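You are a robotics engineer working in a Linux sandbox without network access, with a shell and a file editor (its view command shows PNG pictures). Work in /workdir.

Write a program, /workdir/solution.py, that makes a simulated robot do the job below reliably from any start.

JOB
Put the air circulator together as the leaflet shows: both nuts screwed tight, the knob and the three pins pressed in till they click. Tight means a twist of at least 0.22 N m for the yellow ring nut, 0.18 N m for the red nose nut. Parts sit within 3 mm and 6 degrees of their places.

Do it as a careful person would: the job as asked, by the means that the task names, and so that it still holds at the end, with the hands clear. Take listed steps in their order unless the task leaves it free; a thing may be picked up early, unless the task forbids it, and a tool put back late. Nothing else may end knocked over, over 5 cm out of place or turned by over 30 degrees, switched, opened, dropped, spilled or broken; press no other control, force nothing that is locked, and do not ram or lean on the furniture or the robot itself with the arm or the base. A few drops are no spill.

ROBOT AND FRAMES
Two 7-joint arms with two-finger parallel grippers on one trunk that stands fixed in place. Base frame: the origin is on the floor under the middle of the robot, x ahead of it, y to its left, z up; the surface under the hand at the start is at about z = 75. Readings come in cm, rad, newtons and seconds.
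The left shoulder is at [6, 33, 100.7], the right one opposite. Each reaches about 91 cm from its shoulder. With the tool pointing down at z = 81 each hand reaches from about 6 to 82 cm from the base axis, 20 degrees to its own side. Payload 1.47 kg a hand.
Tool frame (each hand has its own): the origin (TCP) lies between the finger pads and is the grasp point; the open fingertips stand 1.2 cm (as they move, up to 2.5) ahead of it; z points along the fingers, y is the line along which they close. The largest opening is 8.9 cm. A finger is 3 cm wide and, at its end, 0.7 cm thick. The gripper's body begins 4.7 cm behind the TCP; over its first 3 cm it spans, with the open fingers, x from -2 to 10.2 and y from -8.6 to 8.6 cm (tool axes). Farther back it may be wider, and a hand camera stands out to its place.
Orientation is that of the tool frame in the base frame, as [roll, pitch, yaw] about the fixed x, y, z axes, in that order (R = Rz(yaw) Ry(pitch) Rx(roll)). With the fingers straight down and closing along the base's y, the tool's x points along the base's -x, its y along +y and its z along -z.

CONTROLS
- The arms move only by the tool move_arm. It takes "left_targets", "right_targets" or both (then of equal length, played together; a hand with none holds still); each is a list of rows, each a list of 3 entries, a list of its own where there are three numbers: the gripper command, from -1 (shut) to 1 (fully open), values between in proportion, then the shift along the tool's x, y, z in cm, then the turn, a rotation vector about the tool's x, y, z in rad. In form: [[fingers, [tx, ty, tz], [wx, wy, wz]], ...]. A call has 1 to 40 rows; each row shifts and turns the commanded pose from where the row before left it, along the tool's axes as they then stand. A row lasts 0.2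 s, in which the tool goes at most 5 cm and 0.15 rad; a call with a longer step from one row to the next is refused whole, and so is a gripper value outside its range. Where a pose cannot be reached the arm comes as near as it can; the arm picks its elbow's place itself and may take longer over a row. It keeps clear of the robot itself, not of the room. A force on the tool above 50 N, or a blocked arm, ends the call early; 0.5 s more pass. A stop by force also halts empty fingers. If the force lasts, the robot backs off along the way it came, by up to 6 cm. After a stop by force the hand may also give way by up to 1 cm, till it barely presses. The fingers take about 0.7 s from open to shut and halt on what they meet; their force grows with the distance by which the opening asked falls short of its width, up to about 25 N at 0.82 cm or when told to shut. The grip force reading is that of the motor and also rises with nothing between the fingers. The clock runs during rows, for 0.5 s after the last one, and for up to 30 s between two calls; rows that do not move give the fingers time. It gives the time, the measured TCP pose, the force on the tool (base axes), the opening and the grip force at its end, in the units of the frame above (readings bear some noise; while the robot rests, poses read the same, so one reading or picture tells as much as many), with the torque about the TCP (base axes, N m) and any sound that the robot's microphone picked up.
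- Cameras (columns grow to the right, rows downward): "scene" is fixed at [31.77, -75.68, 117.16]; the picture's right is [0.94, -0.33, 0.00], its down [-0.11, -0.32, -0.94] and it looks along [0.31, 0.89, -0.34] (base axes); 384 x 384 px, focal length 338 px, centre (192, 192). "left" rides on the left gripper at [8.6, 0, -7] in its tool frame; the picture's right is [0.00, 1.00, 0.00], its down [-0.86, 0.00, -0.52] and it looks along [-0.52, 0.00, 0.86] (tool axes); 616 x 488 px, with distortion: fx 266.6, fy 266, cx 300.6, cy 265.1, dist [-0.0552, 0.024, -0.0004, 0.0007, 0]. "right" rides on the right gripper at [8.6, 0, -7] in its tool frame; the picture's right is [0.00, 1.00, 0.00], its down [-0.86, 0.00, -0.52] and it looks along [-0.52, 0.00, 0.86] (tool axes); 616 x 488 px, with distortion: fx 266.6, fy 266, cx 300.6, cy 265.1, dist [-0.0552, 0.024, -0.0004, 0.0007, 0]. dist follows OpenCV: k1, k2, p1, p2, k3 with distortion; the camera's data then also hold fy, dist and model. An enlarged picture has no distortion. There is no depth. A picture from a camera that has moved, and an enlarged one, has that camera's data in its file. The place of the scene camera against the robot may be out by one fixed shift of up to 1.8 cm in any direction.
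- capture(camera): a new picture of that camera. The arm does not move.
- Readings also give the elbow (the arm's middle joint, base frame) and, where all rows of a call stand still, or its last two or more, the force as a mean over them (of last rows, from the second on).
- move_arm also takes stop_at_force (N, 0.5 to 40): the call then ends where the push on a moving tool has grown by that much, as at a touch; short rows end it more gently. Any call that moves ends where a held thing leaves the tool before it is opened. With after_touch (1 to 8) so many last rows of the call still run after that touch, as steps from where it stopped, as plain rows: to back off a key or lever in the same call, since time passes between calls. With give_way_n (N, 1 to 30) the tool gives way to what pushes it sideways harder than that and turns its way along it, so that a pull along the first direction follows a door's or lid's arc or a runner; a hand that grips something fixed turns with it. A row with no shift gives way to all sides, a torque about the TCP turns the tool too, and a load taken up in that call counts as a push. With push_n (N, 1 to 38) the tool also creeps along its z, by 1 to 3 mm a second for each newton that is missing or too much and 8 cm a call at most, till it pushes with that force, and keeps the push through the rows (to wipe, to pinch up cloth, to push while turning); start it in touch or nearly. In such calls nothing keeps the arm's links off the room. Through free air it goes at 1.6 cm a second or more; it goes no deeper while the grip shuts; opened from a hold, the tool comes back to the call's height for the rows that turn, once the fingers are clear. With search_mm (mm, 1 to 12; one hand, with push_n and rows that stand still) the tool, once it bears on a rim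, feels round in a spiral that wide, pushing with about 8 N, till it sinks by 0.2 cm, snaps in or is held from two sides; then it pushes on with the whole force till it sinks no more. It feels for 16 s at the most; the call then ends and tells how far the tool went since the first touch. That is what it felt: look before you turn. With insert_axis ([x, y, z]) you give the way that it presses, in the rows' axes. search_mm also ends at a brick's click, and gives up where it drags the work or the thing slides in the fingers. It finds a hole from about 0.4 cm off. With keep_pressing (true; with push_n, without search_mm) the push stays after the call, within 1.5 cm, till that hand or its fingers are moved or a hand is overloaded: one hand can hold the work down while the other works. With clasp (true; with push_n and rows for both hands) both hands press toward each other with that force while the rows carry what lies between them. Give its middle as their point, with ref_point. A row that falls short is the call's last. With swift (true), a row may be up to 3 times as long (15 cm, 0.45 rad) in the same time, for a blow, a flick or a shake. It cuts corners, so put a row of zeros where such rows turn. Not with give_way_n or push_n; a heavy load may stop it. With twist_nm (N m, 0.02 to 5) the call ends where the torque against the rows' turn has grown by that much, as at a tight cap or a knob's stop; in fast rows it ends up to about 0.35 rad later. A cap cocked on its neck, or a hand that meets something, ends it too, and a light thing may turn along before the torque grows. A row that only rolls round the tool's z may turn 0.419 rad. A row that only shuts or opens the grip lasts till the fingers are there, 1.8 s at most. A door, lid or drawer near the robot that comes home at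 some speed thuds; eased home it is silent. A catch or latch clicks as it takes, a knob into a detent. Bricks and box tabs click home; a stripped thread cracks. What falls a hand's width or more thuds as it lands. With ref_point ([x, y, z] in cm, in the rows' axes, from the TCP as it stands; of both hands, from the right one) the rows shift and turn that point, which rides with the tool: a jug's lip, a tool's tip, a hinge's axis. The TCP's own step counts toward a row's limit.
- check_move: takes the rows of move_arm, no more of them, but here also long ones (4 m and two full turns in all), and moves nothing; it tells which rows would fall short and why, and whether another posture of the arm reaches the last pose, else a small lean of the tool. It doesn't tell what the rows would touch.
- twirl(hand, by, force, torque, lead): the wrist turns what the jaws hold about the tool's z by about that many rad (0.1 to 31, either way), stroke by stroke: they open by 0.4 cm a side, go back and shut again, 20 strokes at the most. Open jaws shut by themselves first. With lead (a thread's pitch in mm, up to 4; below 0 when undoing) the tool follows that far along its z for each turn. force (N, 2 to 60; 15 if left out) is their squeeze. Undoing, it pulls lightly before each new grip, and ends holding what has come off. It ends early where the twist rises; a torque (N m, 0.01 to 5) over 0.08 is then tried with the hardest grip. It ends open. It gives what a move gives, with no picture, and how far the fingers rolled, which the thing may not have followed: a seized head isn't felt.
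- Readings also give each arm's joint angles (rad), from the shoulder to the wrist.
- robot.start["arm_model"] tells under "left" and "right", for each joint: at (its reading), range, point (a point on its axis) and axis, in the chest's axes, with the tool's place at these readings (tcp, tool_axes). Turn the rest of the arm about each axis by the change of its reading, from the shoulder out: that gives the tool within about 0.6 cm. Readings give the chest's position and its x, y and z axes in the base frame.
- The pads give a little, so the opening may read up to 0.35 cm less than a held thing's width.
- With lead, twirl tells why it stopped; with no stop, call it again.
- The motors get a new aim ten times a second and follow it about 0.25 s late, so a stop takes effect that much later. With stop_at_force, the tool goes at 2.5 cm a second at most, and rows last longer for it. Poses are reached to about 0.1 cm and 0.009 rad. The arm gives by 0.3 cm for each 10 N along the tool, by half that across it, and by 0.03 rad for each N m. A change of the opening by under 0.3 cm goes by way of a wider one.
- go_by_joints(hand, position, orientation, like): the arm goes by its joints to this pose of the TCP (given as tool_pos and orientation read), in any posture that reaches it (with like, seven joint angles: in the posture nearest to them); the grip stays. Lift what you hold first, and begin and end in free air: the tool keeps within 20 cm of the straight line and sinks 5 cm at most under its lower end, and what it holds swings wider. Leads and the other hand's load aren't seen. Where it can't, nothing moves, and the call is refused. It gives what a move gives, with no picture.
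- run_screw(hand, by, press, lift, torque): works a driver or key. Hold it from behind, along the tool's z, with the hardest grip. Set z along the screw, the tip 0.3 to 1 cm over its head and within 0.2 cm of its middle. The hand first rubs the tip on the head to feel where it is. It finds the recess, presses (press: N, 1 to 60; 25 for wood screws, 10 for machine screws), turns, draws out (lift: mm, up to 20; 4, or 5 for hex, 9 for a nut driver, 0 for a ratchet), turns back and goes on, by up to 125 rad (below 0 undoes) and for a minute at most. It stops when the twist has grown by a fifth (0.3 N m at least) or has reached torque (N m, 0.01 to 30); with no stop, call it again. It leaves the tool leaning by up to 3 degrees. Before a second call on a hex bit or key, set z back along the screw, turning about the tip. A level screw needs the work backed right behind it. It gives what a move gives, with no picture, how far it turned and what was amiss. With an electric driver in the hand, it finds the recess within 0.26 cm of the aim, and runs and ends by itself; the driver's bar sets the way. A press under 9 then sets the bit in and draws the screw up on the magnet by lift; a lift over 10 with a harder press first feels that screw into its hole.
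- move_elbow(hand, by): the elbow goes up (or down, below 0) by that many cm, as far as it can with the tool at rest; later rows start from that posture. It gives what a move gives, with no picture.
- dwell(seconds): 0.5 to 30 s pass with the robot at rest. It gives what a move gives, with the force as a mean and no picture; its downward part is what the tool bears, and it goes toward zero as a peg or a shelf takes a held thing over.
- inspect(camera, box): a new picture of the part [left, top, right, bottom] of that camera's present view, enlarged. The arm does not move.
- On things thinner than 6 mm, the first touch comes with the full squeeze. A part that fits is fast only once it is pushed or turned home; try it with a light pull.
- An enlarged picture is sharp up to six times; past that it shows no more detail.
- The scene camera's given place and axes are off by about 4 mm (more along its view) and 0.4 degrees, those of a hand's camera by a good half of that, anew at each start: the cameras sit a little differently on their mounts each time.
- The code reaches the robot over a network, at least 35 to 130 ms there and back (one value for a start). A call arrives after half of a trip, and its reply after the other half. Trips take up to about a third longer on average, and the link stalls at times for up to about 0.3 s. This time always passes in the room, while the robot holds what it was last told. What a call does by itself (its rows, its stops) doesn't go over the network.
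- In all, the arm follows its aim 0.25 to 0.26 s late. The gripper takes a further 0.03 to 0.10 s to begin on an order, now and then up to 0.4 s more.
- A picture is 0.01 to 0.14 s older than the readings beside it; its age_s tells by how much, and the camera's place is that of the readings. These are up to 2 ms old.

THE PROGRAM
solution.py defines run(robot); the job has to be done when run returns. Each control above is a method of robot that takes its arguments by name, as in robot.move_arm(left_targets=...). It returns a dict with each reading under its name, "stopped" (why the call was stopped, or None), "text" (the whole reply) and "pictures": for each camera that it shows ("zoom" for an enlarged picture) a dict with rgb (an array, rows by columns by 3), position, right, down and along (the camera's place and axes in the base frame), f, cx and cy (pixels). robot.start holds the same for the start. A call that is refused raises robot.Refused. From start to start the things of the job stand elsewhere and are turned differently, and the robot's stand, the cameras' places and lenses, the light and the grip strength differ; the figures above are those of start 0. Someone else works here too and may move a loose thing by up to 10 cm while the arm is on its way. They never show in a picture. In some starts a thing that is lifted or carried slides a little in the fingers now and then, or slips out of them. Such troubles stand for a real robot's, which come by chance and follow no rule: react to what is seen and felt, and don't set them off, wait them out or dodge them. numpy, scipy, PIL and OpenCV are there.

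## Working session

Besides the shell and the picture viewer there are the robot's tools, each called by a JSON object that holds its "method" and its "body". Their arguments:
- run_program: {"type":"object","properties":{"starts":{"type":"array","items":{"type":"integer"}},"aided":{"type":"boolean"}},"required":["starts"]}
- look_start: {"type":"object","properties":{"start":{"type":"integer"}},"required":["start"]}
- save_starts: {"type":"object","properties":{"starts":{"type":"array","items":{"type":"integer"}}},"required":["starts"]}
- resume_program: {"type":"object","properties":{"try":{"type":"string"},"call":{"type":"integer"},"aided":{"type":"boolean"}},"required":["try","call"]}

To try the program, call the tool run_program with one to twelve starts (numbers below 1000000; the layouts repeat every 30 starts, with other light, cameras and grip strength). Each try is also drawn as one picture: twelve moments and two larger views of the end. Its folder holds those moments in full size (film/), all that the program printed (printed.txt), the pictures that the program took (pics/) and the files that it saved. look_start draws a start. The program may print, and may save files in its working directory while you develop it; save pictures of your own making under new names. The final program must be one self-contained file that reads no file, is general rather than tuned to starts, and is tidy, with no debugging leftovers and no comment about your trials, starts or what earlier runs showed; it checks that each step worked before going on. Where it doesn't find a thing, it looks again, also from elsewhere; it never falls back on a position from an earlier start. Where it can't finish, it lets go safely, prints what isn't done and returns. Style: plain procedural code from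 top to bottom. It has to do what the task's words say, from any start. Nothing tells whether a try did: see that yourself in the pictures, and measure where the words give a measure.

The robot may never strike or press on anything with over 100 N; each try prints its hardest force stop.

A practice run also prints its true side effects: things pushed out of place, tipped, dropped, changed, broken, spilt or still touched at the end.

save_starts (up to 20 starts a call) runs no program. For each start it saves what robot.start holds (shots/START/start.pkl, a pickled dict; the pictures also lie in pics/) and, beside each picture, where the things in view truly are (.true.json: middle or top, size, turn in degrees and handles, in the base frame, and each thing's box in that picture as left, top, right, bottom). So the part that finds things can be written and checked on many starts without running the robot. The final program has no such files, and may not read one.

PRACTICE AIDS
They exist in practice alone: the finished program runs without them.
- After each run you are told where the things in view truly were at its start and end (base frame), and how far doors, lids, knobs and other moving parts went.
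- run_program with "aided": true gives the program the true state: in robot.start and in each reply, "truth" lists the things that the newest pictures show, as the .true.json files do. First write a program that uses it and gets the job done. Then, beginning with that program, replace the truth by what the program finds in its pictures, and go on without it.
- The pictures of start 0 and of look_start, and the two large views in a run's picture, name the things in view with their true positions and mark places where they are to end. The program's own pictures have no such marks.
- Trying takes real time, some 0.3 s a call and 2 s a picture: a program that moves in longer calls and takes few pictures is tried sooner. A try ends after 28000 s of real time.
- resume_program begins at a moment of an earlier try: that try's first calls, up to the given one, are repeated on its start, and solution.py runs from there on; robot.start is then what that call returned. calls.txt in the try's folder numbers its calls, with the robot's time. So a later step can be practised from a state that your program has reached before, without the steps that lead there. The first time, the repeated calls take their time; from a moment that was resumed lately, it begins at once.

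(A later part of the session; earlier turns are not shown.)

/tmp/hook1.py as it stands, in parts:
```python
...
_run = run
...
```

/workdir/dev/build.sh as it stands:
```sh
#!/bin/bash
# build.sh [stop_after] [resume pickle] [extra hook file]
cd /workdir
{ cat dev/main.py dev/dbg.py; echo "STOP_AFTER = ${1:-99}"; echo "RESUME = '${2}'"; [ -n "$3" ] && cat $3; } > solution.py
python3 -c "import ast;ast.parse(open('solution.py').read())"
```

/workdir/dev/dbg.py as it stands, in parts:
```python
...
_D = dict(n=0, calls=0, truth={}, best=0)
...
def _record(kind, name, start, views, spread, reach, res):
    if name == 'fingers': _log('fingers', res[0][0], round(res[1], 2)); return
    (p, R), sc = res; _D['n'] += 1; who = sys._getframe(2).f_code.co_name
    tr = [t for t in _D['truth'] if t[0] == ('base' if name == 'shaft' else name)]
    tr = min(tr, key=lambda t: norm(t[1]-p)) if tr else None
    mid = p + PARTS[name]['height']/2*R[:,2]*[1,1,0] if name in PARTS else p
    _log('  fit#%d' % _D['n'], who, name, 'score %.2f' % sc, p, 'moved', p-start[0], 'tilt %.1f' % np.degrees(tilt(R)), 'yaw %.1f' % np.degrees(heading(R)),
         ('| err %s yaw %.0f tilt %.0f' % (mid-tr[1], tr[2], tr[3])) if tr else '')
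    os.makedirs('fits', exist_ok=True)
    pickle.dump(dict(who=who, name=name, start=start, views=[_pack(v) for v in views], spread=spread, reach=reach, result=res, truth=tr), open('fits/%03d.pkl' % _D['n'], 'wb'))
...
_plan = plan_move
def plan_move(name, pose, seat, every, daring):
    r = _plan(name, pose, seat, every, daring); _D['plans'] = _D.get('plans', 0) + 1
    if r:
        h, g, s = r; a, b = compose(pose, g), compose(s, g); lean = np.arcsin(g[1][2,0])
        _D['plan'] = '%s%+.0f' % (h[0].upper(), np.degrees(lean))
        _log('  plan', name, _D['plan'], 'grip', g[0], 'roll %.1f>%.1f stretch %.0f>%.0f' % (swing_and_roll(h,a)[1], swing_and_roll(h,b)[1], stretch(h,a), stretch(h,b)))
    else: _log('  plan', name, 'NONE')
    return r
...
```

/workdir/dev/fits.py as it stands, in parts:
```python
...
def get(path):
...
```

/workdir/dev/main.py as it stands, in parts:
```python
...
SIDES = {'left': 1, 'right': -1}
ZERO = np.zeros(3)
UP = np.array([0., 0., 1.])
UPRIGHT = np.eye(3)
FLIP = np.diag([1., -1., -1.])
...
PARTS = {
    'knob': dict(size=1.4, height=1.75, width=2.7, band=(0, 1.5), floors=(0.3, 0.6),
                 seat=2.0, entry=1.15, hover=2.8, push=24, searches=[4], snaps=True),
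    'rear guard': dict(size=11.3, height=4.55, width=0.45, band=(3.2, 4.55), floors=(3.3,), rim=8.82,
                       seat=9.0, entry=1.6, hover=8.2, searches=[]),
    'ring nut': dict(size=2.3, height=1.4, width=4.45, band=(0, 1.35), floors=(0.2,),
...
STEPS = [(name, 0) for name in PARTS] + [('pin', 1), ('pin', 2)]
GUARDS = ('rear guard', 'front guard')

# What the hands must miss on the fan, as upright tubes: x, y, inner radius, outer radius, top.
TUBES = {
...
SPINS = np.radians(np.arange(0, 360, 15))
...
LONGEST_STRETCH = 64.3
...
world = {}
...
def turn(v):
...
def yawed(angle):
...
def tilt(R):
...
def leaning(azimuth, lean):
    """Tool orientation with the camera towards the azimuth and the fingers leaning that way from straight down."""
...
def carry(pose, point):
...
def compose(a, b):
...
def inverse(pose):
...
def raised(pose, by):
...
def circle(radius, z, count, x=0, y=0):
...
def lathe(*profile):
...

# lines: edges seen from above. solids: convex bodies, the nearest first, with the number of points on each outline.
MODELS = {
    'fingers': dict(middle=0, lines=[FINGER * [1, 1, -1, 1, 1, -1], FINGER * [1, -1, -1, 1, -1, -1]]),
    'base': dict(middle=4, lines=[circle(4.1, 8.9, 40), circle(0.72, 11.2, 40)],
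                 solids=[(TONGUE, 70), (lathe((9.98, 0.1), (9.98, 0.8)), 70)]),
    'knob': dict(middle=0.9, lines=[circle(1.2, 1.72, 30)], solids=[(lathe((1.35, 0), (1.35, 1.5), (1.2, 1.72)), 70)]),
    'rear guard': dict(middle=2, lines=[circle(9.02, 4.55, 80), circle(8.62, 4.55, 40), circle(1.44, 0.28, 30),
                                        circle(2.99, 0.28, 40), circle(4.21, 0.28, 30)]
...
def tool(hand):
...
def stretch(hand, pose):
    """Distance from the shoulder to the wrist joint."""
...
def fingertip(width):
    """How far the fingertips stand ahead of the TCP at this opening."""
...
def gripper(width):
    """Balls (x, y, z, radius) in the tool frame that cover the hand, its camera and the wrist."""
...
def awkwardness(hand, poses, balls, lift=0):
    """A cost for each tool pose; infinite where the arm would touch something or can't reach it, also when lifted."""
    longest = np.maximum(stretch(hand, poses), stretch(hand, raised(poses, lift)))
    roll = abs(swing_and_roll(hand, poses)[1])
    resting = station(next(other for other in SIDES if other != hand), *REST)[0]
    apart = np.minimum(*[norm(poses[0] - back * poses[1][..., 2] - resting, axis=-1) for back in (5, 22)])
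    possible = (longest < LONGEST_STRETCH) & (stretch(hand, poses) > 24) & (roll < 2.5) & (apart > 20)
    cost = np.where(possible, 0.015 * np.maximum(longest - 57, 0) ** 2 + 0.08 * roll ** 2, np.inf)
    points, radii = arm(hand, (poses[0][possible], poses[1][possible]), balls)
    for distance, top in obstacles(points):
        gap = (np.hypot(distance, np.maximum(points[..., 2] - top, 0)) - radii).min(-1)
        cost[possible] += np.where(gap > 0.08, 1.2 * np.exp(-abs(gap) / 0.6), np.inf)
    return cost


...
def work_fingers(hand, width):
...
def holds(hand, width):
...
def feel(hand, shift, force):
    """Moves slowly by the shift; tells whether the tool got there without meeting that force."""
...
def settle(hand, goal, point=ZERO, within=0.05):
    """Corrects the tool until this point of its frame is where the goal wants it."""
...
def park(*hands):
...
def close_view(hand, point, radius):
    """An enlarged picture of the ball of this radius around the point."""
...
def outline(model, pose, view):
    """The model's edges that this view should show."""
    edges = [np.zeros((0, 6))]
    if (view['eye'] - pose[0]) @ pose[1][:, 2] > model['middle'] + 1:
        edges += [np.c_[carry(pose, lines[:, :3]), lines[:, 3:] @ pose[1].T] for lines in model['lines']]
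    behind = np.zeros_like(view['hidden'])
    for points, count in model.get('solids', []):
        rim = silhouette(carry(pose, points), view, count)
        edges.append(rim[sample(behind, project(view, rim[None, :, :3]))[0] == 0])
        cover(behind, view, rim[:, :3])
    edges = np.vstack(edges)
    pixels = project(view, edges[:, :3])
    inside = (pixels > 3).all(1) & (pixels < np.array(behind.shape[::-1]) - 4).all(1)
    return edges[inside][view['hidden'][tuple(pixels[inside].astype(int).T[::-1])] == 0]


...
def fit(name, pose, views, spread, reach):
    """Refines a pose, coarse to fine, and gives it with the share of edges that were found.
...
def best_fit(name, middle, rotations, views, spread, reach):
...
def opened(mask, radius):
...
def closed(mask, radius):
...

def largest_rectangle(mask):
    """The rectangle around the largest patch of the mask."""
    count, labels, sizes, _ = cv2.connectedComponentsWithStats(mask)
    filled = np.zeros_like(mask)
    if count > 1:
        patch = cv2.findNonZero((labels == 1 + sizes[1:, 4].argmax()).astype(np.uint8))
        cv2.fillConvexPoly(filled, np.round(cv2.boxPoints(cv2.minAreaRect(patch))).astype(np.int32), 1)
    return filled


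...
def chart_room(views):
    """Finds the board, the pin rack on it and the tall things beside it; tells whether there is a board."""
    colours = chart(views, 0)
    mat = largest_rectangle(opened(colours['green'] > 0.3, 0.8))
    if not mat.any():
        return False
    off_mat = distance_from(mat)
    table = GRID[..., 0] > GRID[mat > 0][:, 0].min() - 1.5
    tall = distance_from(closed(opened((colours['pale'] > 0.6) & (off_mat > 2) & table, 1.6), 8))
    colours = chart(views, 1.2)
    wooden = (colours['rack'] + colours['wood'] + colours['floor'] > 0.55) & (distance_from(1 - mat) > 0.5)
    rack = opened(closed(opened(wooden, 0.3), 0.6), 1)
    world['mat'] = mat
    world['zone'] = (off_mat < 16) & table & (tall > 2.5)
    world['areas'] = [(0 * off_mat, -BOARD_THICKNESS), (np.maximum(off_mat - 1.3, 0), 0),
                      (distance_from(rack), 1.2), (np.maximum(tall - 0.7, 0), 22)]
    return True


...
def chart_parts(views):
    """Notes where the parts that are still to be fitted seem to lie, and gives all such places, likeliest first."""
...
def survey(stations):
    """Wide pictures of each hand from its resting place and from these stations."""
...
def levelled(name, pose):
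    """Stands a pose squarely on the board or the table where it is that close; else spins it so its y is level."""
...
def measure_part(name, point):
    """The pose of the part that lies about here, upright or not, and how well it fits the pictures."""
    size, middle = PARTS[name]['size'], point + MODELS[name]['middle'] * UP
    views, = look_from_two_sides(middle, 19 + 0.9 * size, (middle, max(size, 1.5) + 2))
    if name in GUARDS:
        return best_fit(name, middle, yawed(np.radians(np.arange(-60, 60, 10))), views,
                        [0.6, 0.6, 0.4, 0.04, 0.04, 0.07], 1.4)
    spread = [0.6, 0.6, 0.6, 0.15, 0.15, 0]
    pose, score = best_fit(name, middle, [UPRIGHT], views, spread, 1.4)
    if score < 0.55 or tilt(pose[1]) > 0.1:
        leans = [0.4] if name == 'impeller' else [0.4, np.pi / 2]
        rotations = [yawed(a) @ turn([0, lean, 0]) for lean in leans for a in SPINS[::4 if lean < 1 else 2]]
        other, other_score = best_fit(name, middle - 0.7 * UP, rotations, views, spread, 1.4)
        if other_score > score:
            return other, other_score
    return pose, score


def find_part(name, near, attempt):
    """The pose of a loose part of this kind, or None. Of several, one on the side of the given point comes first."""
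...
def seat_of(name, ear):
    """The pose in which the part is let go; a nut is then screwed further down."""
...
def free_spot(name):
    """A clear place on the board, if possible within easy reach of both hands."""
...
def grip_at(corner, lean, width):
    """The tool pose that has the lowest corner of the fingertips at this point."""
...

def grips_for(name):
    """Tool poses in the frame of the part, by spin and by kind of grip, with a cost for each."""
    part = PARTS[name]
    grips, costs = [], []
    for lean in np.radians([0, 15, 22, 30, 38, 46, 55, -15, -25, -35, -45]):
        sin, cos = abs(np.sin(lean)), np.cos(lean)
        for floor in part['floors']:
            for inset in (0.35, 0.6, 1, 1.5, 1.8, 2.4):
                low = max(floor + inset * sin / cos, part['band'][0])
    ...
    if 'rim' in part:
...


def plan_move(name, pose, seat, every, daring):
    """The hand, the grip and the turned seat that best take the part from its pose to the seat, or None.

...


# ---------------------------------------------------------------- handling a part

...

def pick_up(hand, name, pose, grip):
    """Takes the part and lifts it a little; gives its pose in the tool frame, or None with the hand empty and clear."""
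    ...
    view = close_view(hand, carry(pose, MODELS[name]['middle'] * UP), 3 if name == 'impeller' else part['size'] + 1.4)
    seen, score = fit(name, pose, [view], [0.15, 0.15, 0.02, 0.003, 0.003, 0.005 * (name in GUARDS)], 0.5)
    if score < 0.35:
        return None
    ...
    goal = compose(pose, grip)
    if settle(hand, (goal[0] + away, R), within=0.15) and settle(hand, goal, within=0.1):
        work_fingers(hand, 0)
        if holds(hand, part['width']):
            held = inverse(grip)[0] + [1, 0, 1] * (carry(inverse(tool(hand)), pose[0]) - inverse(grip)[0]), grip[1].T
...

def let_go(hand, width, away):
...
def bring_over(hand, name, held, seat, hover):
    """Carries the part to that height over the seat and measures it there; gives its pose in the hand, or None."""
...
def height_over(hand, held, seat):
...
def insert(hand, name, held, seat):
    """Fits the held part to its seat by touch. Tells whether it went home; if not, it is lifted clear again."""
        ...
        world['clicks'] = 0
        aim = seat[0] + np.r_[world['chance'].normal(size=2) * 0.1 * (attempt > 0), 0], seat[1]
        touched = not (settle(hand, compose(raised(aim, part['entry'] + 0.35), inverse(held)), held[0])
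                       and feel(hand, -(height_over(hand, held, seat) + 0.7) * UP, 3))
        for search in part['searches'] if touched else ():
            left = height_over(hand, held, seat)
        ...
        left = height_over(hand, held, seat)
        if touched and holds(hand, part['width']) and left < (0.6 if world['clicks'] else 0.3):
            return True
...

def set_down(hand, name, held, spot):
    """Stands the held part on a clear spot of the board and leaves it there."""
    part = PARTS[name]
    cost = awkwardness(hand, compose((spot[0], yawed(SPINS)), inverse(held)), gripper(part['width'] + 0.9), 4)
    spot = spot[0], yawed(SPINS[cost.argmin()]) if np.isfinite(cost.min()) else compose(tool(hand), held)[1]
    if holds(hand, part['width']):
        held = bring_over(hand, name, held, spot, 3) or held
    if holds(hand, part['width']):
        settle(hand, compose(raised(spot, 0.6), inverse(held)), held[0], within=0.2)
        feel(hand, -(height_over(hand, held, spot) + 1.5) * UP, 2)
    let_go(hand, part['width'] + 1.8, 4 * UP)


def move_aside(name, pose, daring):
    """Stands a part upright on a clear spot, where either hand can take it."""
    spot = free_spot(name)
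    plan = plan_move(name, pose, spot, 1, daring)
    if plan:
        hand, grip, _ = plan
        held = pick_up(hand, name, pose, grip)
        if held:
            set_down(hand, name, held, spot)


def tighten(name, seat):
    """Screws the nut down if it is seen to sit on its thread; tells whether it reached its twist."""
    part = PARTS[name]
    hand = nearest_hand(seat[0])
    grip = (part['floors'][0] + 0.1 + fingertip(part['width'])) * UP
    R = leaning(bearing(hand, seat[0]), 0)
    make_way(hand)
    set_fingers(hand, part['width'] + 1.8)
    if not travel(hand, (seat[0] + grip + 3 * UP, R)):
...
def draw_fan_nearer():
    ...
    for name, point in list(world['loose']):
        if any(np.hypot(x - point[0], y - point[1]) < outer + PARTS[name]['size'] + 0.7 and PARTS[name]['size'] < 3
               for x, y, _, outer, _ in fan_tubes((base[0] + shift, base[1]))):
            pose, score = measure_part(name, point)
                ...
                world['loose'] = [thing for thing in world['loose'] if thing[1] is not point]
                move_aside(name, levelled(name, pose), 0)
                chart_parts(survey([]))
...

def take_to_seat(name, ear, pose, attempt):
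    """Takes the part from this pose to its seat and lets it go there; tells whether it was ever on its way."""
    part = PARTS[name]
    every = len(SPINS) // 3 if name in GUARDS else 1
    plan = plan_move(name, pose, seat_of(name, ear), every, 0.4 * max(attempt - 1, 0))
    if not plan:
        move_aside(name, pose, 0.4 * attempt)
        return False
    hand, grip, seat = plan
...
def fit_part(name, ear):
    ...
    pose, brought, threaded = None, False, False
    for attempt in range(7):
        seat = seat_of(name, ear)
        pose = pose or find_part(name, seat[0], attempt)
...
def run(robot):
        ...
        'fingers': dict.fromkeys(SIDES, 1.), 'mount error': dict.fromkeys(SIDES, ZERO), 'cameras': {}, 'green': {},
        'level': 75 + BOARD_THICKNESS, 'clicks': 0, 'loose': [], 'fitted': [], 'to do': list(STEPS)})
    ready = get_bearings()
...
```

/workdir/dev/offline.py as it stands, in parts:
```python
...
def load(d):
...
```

View /tmp/a.png

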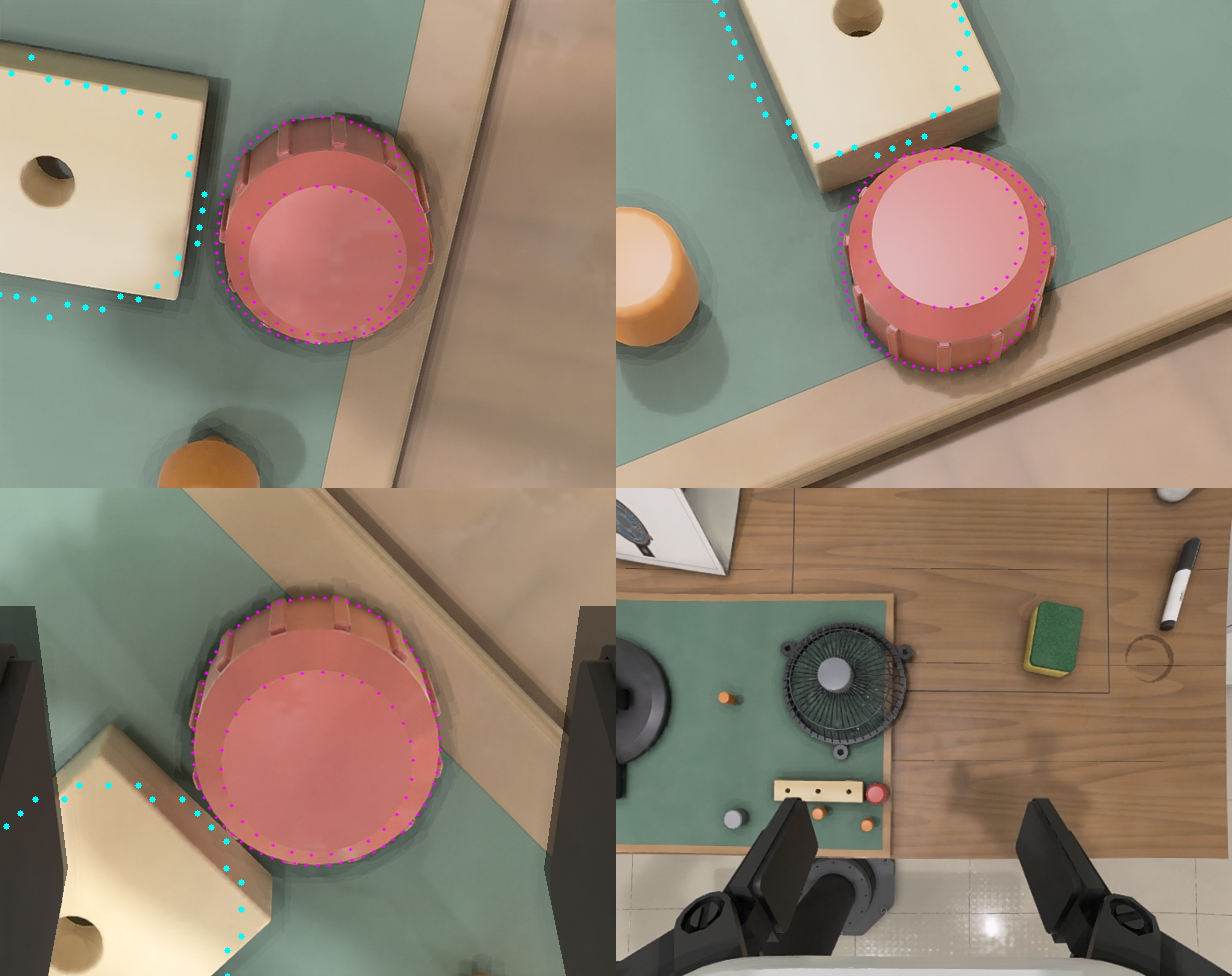

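```bash
cd /workdir && cp dev/main.py dev/main_022.py && python3 - <<'EOF'
s=open('dev/main.py').read()
def rep(a,b,n=1):
    global s
    assert s.count(a)==n,(s.count(a),a)
    s=s.replace(a,b)

# rack as rectangles
rep('''def largest_rectangle(mask):
    """The rectangle around the largest patch of the mask."""
    count, labels, sizes, _ = cv2.connectedComponentsWithStats(mask)
    filled = np.zeros_like(mask)
    if count > 1:
        patch = cv2.findNonZero((labels == 1 + sizes[1:, 4].argmax()).astype(np.uint8))
        cv2.fillConvexPoly(filled, np.round(cv2.boxPoints(cv2.minAreaRect(patch))).astype(np.int32), 1)
    return filled
''','''def boxed(mask, count):
    """The rectangles around that many of the largest patches of the mask."""
    patches, _ = cv2.findContours(mask, cv2.RETR_EXTERNAL, cv2.CHAIN_APPROX_SIMPLE)
    filled = np.zeros_like(mask)
    for patch in sorted(patches, key=cv2.contourArea)[-count:]:
        cv2.fillConvexPoly(filled, np.round(cv2.boxPoints(cv2.minAreaRect(patch))).astype(np.int32), 1)
    return filled
''')
rep("largest_rectangle(opened(colours['green'] > 0.3, 0.8))","boxed(opened(colours['green'] > 0.3, 0.8), 1)")
rep("rack = opened(closed(opened(wooden, 0.3), 0.6), 1)","rack = boxed(opened(closed(opened(wooden, 0.3), 0.6), 1), 3)")

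# undersides
rep('''    if (view['eye'] - pose[0]) @ pose[1][:, 2] > model['middle'] + 1:
        edges += [np.c_[carry(pose, lines[:, :3]), lines[:, 3:] @ pose[1].T] for lines in model['lines']]
''','''    above = (view['eye'] - pose[0]) @ pose[1][:, 2]
    for lines in model['lines'] if above > model['middle'] + 1 else model.get('under', []) if above < -1 else []:
        edges.append(np.c_[carry(pose, lines[:, :3]), lines[:, 3:] @ pose[1].T])
''')
rep("# lines: edges seen from above. solids: convex bodies, the nearest first, with the number of points on each outline.",
    "# lines, under: edges seen from above and from below. solids: convex bodies, the nearest first, with the number of\n# points on each outline.")
rep("""    'knob': dict(middle=0.9, lines=[circle(1.2, 1.72, 30)], solids=[(lathe((1.35, 0), (1.35, 1.5), (1.2, 1.72)), 70)]),
""","""    'collar': dict(middle=11.2, lines=[circle(0.7, 11.2, 60)]),
    'knob': dict(middle=0.9, lines=[circle(1.2, 1.72, 30)], under=[circle(1.35, 0, 20), circle(0.4, 0, 20)],
                 solids=[(lathe((1.35, 0), (1.35, 1.5), (1.2, 1.72)), 70)]),
""")

# tool must point down
rep("""    possible = (longest < LONGEST_STRETCH) & (stretch(hand, poses) > 24) & (roll < 2.5) & (apart > 20)
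""","""    possible = (longest < LONGEST_STRETCH) & (stretch(hand, poses) > 24) & (roll < 2.5) & (apart > 20)
    possible &= poses[1][..., 2, 2] < -0.4
""")

a=s.index('def grips_for(name):'); b=s.index('# ---------------------------------------------------------------- handling a part')
s=s[:a]+'''def spun(grips, costs):
    """The grips and their costs at each spin about the axis of the part."""
    return compose((ZERO, yawed(SPINS)[:, None]), grips), np.tile(costs, (len(SPINS), 1))


def fitting_grips(name):
    """Tool poses in the frame of the part that suit its seat, with a cost for each."""
    part = PARTS[name]
    grips, costs = [], []
    for lean in np.radians([0, 15, 22, 30, 38, 46, 55, -15, -25, -35, -45]):
        sin, cos = abs(np.sin(lean)), np.cos(lean)
        for floor in part['floors']:
            for inset in (0.35, 0.6, 1, 1.5, 1.8, 2.4):
                low = max(floor + inset * sin / cos, part['band'][0])
                high = min(part['band'][1], floor + (3 - inset * cos) / (sin + 1e-9))
                rise = (low + high) / 2 - floor
                across, deep = inset * cos + rise * sin, rise * cos - inset * sin
                if high - low > 0.6:
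                    for rim in {-part.get('rim', 0), part.get('rim', 0)}:
                        grips.append(grip_at((np.copysign(inset, -lean - 1e-9), rim, floor), lean, part['width']))
                        costs.append(0.7 / (high - low) + 0.3 / min(across, 3 - across, deep)
                                     + 0.15 * abs(across - 1.5) + 1.2 * abs(lean) + 0.4 * (lean < 0))
    grips, costs = spun([np.array(column) for column in zip(*grips)], costs)
    if 'rim' in part:
        between_ears = np.cos(3 * np.arctan2(grips[0][..., 1], grips[0][..., 0])) < -0.95
        costs[~between_ears] = np.inf
    return grips, costs


def carrying_grips(name):
    """Tool poses from all round a small part, good enough to carry it and turn it over, with a cost for each."""
    part = PARTS[name]
    lean, across, deep = np.reshape(np.meshgrid(range(5, 360, 10), np.linspace(-1, 1, 5), [0.3, 0.55, 0.8]), (3, -1))
    R = leaning(0, np.radians(lean))
    p = carry((np.mean(part['band']) * UP, R), np.c_[across, 0 * deep, deep - fingertip(part['width'])])
    return spun((p, R), 0.6 / deep + 0.6 / (1.5 - abs(across)))


def plan_move(name, pose, goals, grips, costs):
    """The hand, the grip and the goal that best take the part from its pose to one of the goals, or None.

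    A goal may be spun about its axis, that of a guard by thirds. Each grip that has failed makes way for others.
    """
    part = PARTS[name]
    turns = np.arange(0, len(SPINS), len(SPINS) // 3 if name in GUARDS else 1)
    starts = compose(pose, grips)
    for side in world['failed']:
        costs = costs + 1.5 * (starts[1][..., 1] @ side) ** 10 + 0.3 * world['chance'].random(costs.shape)
    best, plan = np.inf, None
    for hand in SIDES:
        take = costs + awkwardness(hand, starts, gripper(part['width'] + 1.8), 4)
        for goal in goals if np.isfinite(take.min()) else []:
            put = awkwardness(hand, compose(goal, grips), gripper(part['width'] + 0.9), part['hover'])
            put = np.array([np.roll(put, -k, 0) for k in turns])
            total = take + put.min(0) + 4 * tilt(goal[1])
            k = np.unravel_index(total.argmin(), total.shape)
            if total[k] < best:
                turned = goal[0], goal[1] @ yawed(SPINS[turns[put.argmin(0)[k]]])
                best, plan = total[k], (hand, (grips[0][k], grips[1][k]), turned)
    if plan:
        world['failed'].append(compose(pose, plan[1])[1][:, 1])
    return plan


'''+s[b:]

rep('''def pick_up(hand, name, pose, grip):''','''def sight_collar(hand, held):
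    """The pose of the rear guard in the tool frame, measured against the collar of the shaft that its hub surrounds."""
    view = close_view(hand, carry(world['base'], MODELS['collar']['middle'] * UP), 4.5)
    (seen, _), collar_score = fit('collar', world['base'], [view], [0.2, 0.2, 0, 0, 0, 0], 0.5)
    view['eye'] = view['eye'] + world['base'][0] - seen
    pose = compose(tool(hand), held)
    (p, _), score = fit('rear guard', pose, [view], [0.2, 0.2, 0.12, 0.01, 0.01, 0], 0.5)
    return compose(inverse(tool(hand)), (p, pose[1])) if min(score, collar_score) > 0.35 else held


def pick_up(hand, name, pose, grip):''')
rep('''    seen, score = fit(name, pose, [view], [0.15, 0.15, 0.02, 0.003, 0.003, 0.005 * (name in GUARDS)], 0.5)
''','''    seen, score = fit(name, pose, [view], [*0.15 - 0.13 * pose[1][2] ** 2, 0.003, 0.003, 0.005 * (name in GUARDS)], 0.5)
''')
rep('''    if settle(hand, (goal[0] + away, R), within=0.15) and settle(hand, goal, within=0.1):
        work_fingers(hand, 0)
''','''    if settle(hand, (goal[0] + away, R), within=0.15):
        settle(hand, goal, within=0.1)
    if norm(tool(hand)[0] - goal[0]) < 0.4:
        work_fingers(hand, 0)
''')
rep('''        aim = seat[0] + np.r_[world['chance'].normal(size=2) * 0.1 * (attempt > 0), 0], seat[1]
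        touched = not (settle(hand, compose(raised(aim, part['entry'] + 0.35), inverse(held)), held[0])
                       and feel(hand, -(height_over(hand, held, seat) + 0.7) * UP, 3))
''','''        entry = seat[0] + np.r_[world['chance'].normal(size=2) * 0.06 * attempt, part['entry'] + 0.35], seat[1]
        free = settle(hand, compose(entry, inverse(held)), held[0])
        if free and name == 'rear guard':
            held = sight_collar(hand, held)
            free = settle(hand, compose(entry, inverse(held)), held[0])
        touched = not (free and feel(hand, -(height_over(hand, held, seat) + 0.7) * UP, 3))
''')
rep('''left < (0.6 if world['clicks'] else 0.3):''','''left < (0.6 if world['clicks'] else part.get('slack', 0.3)):''')
rep("seat=9.0, entry=1.6, hover=8.2, searches=[]),","seat=9.0, entry=1.6, hover=8.2, searches=[], slack=0.48),")
a=s.index('def set_down('); b=s.index('def tighten(')
s=s[:a]+'''def set_down(hand, name, held, spot):
    """Puts the held part on the board in this pose, turned as suits the arm, and leaves it there."""
    part = PARTS[name]
    turned = yawed(SPINS) @ spot[1]
    cost = awkwardness(hand, compose((spot[0], turned), inverse(held)), gripper(part['width'] + 0.9), 4)
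    spot = spot[0], turned[cost.argmin()] if np.isfinite(cost.min()) else compose(tool(hand), held)[1]
    if holds(hand, part['width']):
        held = bring_over(hand, name, held, spot, 3) or held
    if holds(hand, part['width']):
        settle(hand, compose(raised(spot, 0.6), inverse(held)), held[0], within=0.2)
        feel(hand, -(height_over(hand, held, spot) + 1.5) * UP, 2)
    let_go(hand, part['width'] + 1.8, 4 * UP)


def move_aside(name, pose):
    """Puts a part on a clear spot, where either hand can take it, as nearly upright as one grip allows."""
    part = PARTS[name]
    goals = [free_spot(name)]
    if name in SMALL:
        for lean in (np.pi / 2, np.pi) if name == 'pin' else (0.5, np.pi / 2, np.pi):
            height = part['size'] * np.sin(lean) + max(-part['height'] * np.cos(lean), 0) + 0.4
            goals += [(goals[0][0] + height * UP, yawed(a) @ turn([0, lean, 0])) for a in SPINS[::3 if lean < 3 else 24]]
    plan = plan_move(name, pose, goals, *(carrying_grips if name in SMALL else fitting_grips)(name))
    if plan:
        hand, grip, goal = plan
        held = pick_up(hand, name, pose, grip)
        if held:
            world['failed'] = []
            set_down(hand, name, held, goal)


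'''+s[b:]
rep("move_aside(name, levelled(name, pose), 0)","move_aside(name, levelled(name, pose))")
rep("and PARTS[name]['size'] < 3\n","and name in SMALL\n")
rep("GUARDS = ('rear guard', 'front guard')\n","GUARDS = ('rear guard', 'front guard')\nSMALL = {'knob': 'pale', 'ring nut': 'yellow', 'nose nut': 'red', 'pin': 'orange'}\n")
rep('''def take_to_seat(name, ear, pose, attempt):''','''def take_to_seat(name, ear, pose):''')
rep('''    every = len(SPINS) // 3 if name in GUARDS else 1
    plan = plan_move(name, pose, seat_of(name, ear), every, 0.4 * max(attempt - 1, 0))
    if not plan:
        move_aside(name, pose, 0.4 * attempt)
''','''    plan = (name == 'pin' or tilt(pose[1]) < 0.6) and plan_move(name, pose, [seat_of(name, ear)], *fitting_grips(name))
    if not plan:
        move_aside(name, pose)
''')
rep("take_to_seat(name, ear, pose, attempt)","take_to_seat(name, ear, pose)")
rep('''    for attempt in range(7):
        seat = seat_of(name, ear)''','''    world['failed'] = []
    for attempt in range(12):
        seat = seat_of(name, ear)''')
rep("'loose': [], 'fitted': [],","'failed': [], 'loose': [], 'fitted': [],")
open('dev/main.py','w').write(s)

d=open('dev/dbg.py').read()
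d=d.replace('''def plan_move(name, pose, seat, every, daring):
    r = _plan(name, pose, seat, every, daring)''','''def plan_move(name, pose, goals, grips, costs):
    r = _plan(name, pose, goals, grips, costs)''')
d=d.replace("lean = np.arcsin(g[1][2,0])","lean = np.arctan2(g[1][2,0], -g[1][2,2])")
d=d.replace("stretch(h,a), stretch(h,b)))","stretch(h,a), stretch(h,b)), 'lean %.0f>%.0f goal tilt %.0f' % (np.degrees(tilt(-a[1])), np.degrees(tilt(-b[1])), np.degrees(tilt(s[1]))) if len(goals) > 1 or tilt(pose[1]) > .1 else '')")
d=d.replace("('base' if name == 'shaft' else name)","('base' if name == 'collar' else name)")
open('dev/dbg.py','w').write(d)
EOF
cat > /tmp/t2.py <<'EOF'
import sys; sys.path.insert(0,'/workdir/dev')
from fits import *
world.update(pickle.load(open('/workdir/runs/022_start9/world_18.pkl','rb')))
for name in m.SMALL:
  P=m.PARTS[name]
  for lean in (np.pi/2,np.pi):
    for az in (0,1,2,3,4,5) if lean<2 else (0,):
        world['failed']=[]
        spot=m.free_spot(name)
        pose=(np.array([50,2,75.9+(P['size'] if lean<2 else P['height'])]),m.yawed(az)@m.turn([0,lean,0]))
        goals=[spot]
        for l in (np.pi / 2, np.pi) if name == 'pin' else (0.5, np.pi / 2, np.pi):
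            h=P['size']*np.sin(l)+max(-P['height']*np.cos(l),0)+.4
            goals+=[(spot[0]+h*m.UP,m.yawed(a)@m.turn([0,l,0])) for a in m.SPINS[::3 if l<3 else 24]]
        t=time.time(); r=m.plan_move(name,pose,goals,*m.carrying_grips(name))
        d=m.plan_move(name,pose,[(spot[0]+10*m.UP,np.eye(3))],*m.fitting_grips(name)) if name=='pin' else None
        if r:
            h,g,s=r; a,b=m.compose(pose,g),m.compose(s,g); c=m.carry(m.inverse(g),np.mean(P['band'])*m.UP)
            print(name,round(lean,1),az,h,'across %.1f deep %.2f'%(c[0],m.fingertip(P['width'])-c[2]),'lean %.0f>%.0f goal %.0f'%tuple(np.degrees([m.tilt(-a[1]),m.tilt(-b[1]),m.tilt(s[1])])),round(time.time()-t,1),bool(d))
        else: print(name,lean,az,None)
EOF
python3 /tmp/t2.py
```

```text
knob 1.6 0 left across -0.5 deep 0.80 lean 5>66 goal 29 5.5 False
knob 1.6 1 right across -0.5 deep 0.80 lean 5>66 goal 29 4.7 False
knob 1.6 2 right across -0.5 deep 0.80 lean 5>66 goal 29 4.9 False
knob 1.6 3 left across -1.0 deep 0.80 lean 65>4 goal 29 5.0 False
knob 1.6 4 left across -0.5 deep 0.80 lean 5>66 goal 29 4.6 False
knob 1.6 5 left across -0.5 deep 0.80 lean 5>66 goal 29 4.9 False
knob 3.1 0 right across -1.0 deep 0.55 lean 65>25 goal 90 5.0 False
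ring nut 1.6 0 left across -0.5 deep 0.80 lean 5>56 goal 29 6.6 False
ring nut 1.6 1 right across -0.5 deep 0.80 lean 5>66 goal 29 6.3 False
ring nut 1.6 2 left across 0.0 deep 0.80 lean 45>16 goal 29 4.9 False
ring nut 1.6 3 left across -0.5 deep 0.80 lean 65>4 goal 29 4.4 False
ring nut 1.6 4 right across 0.0 deep 0.80 lean 45>16 goal 29 5.8 False
ring nut 1.6 5 left across -0.5 deep 0.80 lean 5>56 goal 29 7.7 False
ring nut 3.1 0 left across 0.5 deep 0.55 lean 25>65 goal 90 7.8 False
nose nut 1.6 0 left across -0.5 deep 0.80 lean 5>66 goal 29 8.0 False
nose nut 1.6 1 right across -0.5 deep 0.80 lean 5>66 goal 29 7.3 False
nose nut 1.6 2 right across -0.5 deep 0.80 lean 5>66 goal 29 5.3 False
nose nut 1.6 3 left across -0.5 deep 0.80 lean 65>4 goal 29 6.3 False
nose nut 1.6 4 left across -0.5 deep 0.80 lean 5>66 goal 29 7.1 False
nose nut 1.6 5 left across -0.5 deep 0.80 lean 5>66 goal 29 6.8 False
nose nut 3.1 0 left across 0.0 deep 0.55 lean 25>65 goal 90 5.7 False
pin 1.6 0 left across 0.0 deep 0.55 lean 5>5 goal 90 2.5 True
pin 1.6 1 right across 0.0 deep 0.55 lean 5>5 goal 90 2.4 False
pin 1.6 2 left across -1.0 deep 0.30 lean 55>35 goal 0 2.7 True
pin 1.6 3 left across -1.0 deep 0.55 lean 65>25 goal 0 3.1 True
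pin 1.6 4 right across -1.0 deep 0.55 lean 65>25 goal 0 2.9 True
pin 1.6 5 right across -1.0 deep 0.30 lean 55>35 goal 0 2.5 True
pin 3.1 0 left across 0.0 deep 0.55 lean 5>5 goal 180 2.6 False
```

```bash
cd /workdir && python3 - <<'EOF'
s=open('dev/main.py').read()
def rep(a,b,n=1):
    global s
    assert s.count(a)==n,(s.count(a),a)
    s=s.replace(a,b)
rep("SMALL = {'knob': 'pale', 'ring nut': 'yellow', 'nose nut': 'red', 'pin': 'orange'}\n","""
# The small parts, with their colours and the leans in which they may be left on the way to standing upright.
SMALL = {'knob': ('pale', (0.5, np.pi / 2, np.pi)), 'ring nut': ('yellow', (0.5, np.pi / 2, np.pi)),
         'nose nut': ('red', (0.5, np.pi / 2, np.pi)), 'pin': ('orange', (np.pi / 2, 2.1))}
""")
rep("""    if name in SMALL:
        for lean in (np.pi / 2, np.pi) if name == 'pin' else (0.5, np.pi / 2, np.pi):
            height = part['size'] * np.sin(lean) + max(-part['height'] * np.cos(lean), 0) + 0.4
            goals += [(goals[0][0] + height * UP, yawed(a) @ turn([0, lean, 0])) for a in SPINS[::3 if lean < 3 else 24]]
""","""    for lean in SMALL[name][1] if name in SMALL else ():
        height = part['size'] * np.sin(lean) + max(-part['height'] * np.cos(lean), 0) + 0.4
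        goals += [(goals[0][0] + height * UP, yawed(azimuth) @ turn([0, lean, 0])) for azimuth in SPINS[::4]]
""")
rep("""def plan_move(name, pose, goals, grips, costs):""","""def grip_cost(hand, poses, width, lift):
    lean = np.arccos(np.clip(-poses[1][..., 2, 2], -1, 1))
    return awkwardness(hand, poses, gripper(width), lift) + 0.6 * lean + 12 * np.maximum(lean - 0.7, 0) ** 2


def plan_move(name, pose, goals, grips, costs):""")
rep("take = costs + awkwardness(hand, starts, gripper(part['width'] + 1.8), 4)","take = costs + grip_cost(hand, starts, part['width'] + 1.8, 4)")
rep("put = awkwardness(hand, compose(goal, grips), gripper(part['width'] + 0.9), part['hover'])","put = grip_cost(hand, compose(goal, grips), part['width'] + 0.9, part['hover'])")
rep(" + 1.2 * abs(lean) + 0.4 * (lean < 0))"," + 0.4 * (lean < 0))")
rep("cost = awkwardness(hand, compose((spot[0], turned), inverse(held)), gripper(part['width'] + 0.9), 4)","cost = grip_cost(hand, compose((spot[0], turned), inverse(held)), part['width'] + 0.9, 4)")
rep("""    pose, score = best_fit(name, middle, [UPRIGHT], views, spread, 1.4)
    if score < 0.55""","""    pose, score = best_fit(name, middle, [UPRIGHT, FLIP] if name in SMALL else [UPRIGHT], views, spread, 1.4)
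    if score < 0.55""")
rep("if score < 0.55 or tilt(pose[1]) > 0.1:","if score < 0.55 or np.sin(tilt(pose[1])) > 0.1:")
open('dev/main.py','w').write(s)
EOF
sed -i 's/(np.pi \/ 2, np.pi) if name == .pin. else (0.5, np.pi \/ 2, np.pi)/m.SMALL[name][1]/; s/::3 if l<3 else 24/::4/' /tmp/t2.py; python3 /tmp/t2.py
cat > dev/hook_flip.py <<'EOF'

def _turn_to(name, pose, lean):
    part = PARTS[name]; world['failed'] = []
    spot = free_spot(name)[0] + (part['size'] * np.sin(lean) + max(-part['height'] * np.cos(lean), 0) + 0.4) * UP
    goals = [(spot, yawed(a) @ turn([0, lean, 0])) for a in SPINS[::4]]
    plan = plan_move(name, pose, goals, *carrying_grips(name))
    if not plan: return None
    hand, grip, goal = plan
    held = pick_up(hand, name, pose, grip)
    if held: set_down(hand, name, held, goal)
    return goal[0]
def run(robot, _run=run):
    global STOP_AFTER
    STOP_AFTER = 0
    _run(robot)
    for name in ('nose nut', 'ring nut', 'knob'):
        for lean in (np.pi / 2, np.pi - 0.45):
            pose = find_part(name, world['base'][0], 0)
            if pose: _turn_to(name, pose, lean)
        pose = find_part(name, world['base'][0], 0)
    pose = find_part('pin', world['base'][0], 0)
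    if pose: _turn_to('pin', pose, 1.1)
    park(*SIDES); chart_parts(survey([]))
    pickle.dump({k: v for k, v in world.items() if k not in ('robot','readings')}, open('world_%d.pkl' % _D['calls'], 'wb'))
    print('calls', _D['calls'])
EOF
dev/build.sh 99 "" dev/hook_flip.py
```

```text
knob 1.6 0 left across -0.0 deep 0.55 lean 25>36 goal 29 5.4 False
knob 1.6 1 left across 0.0 deep 0.55 lean 25>36 goal 29 6.1 False
knob 1.6 2 left across -0.5 deep 0.55 lean 45>16 goal 29 7.0 False
knob 1.6 3 left across -0.5 deep 0.55 lean 45>16 goal 29 6.8 False
knob 1.6 4 right across -0.5 deep 0.55 lean 45>16 goal 29 5.0 False
knob 1.6 5 left across -0.5 deep 0.55 lean 15>46 goal 29 4.9 False
knob 3.1 0 left across -0.5 deep 0.30 lean 55>35 goal 90 5.1 False
ring nut 1.6 0 left across 0.0 deep 0.80 lean 25>36 goal 29 5.4 False
ring nut 1.6 1 left across 0.5 deep 0.80 lean 25>36 goal 29 6.4 False
ring nut 1.6 2 left across 0.0 deep 0.80 lean 45>16 goal 29 7.9 False
ring nut 1.6 3 left across 0.0 deep 0.80 lean 45>16 goal 29 8.2 False
ring nut 1.6 4 right across 0.0 deep 0.80 lean 45>16 goal 29 7.0 False
ring nut 1.6 5 right across 0.0 deep 0.80 lean 45>16 goal 29 6.0 False
ring nut 3.1 0 left across -1.0 deep 0.55 lean 55>35 goal 90 5.5 False
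nose nut 1.6 0 left across -0.0 deep 0.55 lean 25>36 goal 29 6.2 False
nose nut 1.6 1 left across 0.0 deep 0.55 lean 25>36 goal 29 5.6 False
nose nut 1.6 2 left across -0.5 deep 0.55 lean 45>16 goal 29 5.5 False
nose nut 1.6 3 left across -0.5 deep 0.55 lean 45>16 goal 29 7.2 False
nose nut 1.6 4 right across -0.5 deep 0.55 lean 45>16 goal 29 7.9 False
nose nut 1.6 5 left across -0.5 deep 0.55 lean 15>46 goal 29 7.9 False
nose nut 3.1 0 left across -0.5 deep 0.55 lean 55>35 goal 90 8.6 False
pin 1.6 0 left across 0.0 deep 0.55 lean 5>5 goal 90 4.9 True
pin 1.6 1 right across 0.0 deep 0.55 lean 5>5 goal 90 4.9 False
pin 1.6 2 left across -1.0 deep 0.30 lean 55>35 goal 0 5.1 True
pin 1.6 3 left across -1.0 deep 0.30 lean 55>35 goal 0 5.4 True
pin 1.6 4 right across -1.0 deep 0.30 lean 55>35 goal 0 5.2 True
pin 1.6 5 right across -1.0 deep 0.30 lean 55>35 goal 0 5.1 True
pin 3.1 0 left across -0.5 deep 0.55 lean 5>55 goal 120 5.2 False
```

{"method": "run_program", "body": {"starts": [40], "aided": true}}

```text
start 40: the program ran to its end; ended at 506 s after 227 calls; force stops 0; side effects: none; picture: runs/024_start40/film.png
truly, at the start (base frame, cm): air circulator base middle [59.2, -0.5, 83.6], turned -90.0 degrees; white rear guard middle [68.0, 32.7, 78.2], turned 84.0 degrees; blue impeller middle [46.9, 19.1, 77.4], turned -171.0 degrees; black front guard middle [63.5, -38.0, 78.6], turned -164.0 degrees; grey speed knob middle [45.2, -37.6, 76.8], turned 12.0 degrees; yellow ring nut middle [47.1, 38.4, 76.6], turned -175.0 degrees; red nose nut middle [40.4, -38.2, 76.9], turned -105.0 degrees; orange push pin middle [43.6, -16.8, 77.2], turned 85.0 degrees; orange push pin middle [44.8, -28.6, 77.2], turned -23.0 degrees; orange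 push pin middle [40.3, -12.8, 77.2], turned 76.0 degrees; green work board middle [58.6, -0.5, 76.0], turned -90.0 degrees
truly, at the end (base frame, cm): air circulator base middle [59.2, -0.5, 83.6], turned -90.0 degrees; white rear guard middle [68.0, 32.7, 78.2], turned 84.0 degrees; blue impeller middle [46.9, 19.1, 77.4], turned -171.0 degrees; black front guard middle [63.5, -38.0, 78.6], turned -164.0 degrees; grey speed knob middle [42.2, 5.6, 76.8], turned 22.0 degrees; yellow ring nut middle [48.3, -11.5, 78.0], turned 75.0 degrees; red nose nut middle [54.8, -18.1, 76.9], turned -7.0 degrees; orange push pin middle [43.6, -16.8, 77.2], turned 85.0 degrees; orange push pin middle [44.8, -28.6, 77.2], turned -23.0 degrees; orange push pin middle [40.3, -12.8, 77.2], turned 76.0 degrees; base tier left snap bead middle [43.1, 66.8, 96.7], slid to 0.0 (shut 0.0, open 0.4); base tier left door middle [55.7, 46.8, 87.1], turned to 0.0 degrees (shut 0.0, open 150.0); base tier front snap bead middle [66.6, 47.2, 96.7], slid to 0.0 (shut 0.0, open 0.4); base tier left side panel middle [42.9, 66.8, 87.2], turned to 90.0 degrees (shut 0.0, open 90.0); base tier door frame middle [66.6, 47.0, 84.6], turned to 90.0 degrees (shut 0.0, open 90.0)
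truly, parts that move: base tier left door turns from 0 (shut) to 150 (open) degrees: 0 at the start, 0 to 0 on the way, 0 at the end; base tier front snap bead slides from 0 (shut) to 4 (open) mm: 0 at the start, 0 to 0 on the way, 0 at the end; base tier left side panel turns from 0 (shut) to 90 (open) degrees: 90 at the start, 90 to 90 on the way, 90 at the end; base tier door frame turns from 0 (shut) to 90 (open) degrees: 90 at the start, 90 to 90 on the way, 90 at the end; base tier right door turns from 0 (shut) to 150 (open) degrees: 0 at the start, 0 to 0 on the way, 0 at the end; base tier left snap bead slides from 0 (shut) to 4 (open) mm: 0 at the start, 0 to 0 on the way, 0 at the end
Not fitted: knob, rear guard, ring nut, impeller, nose nut, front guard, pin, pin, pin
calls 227
```

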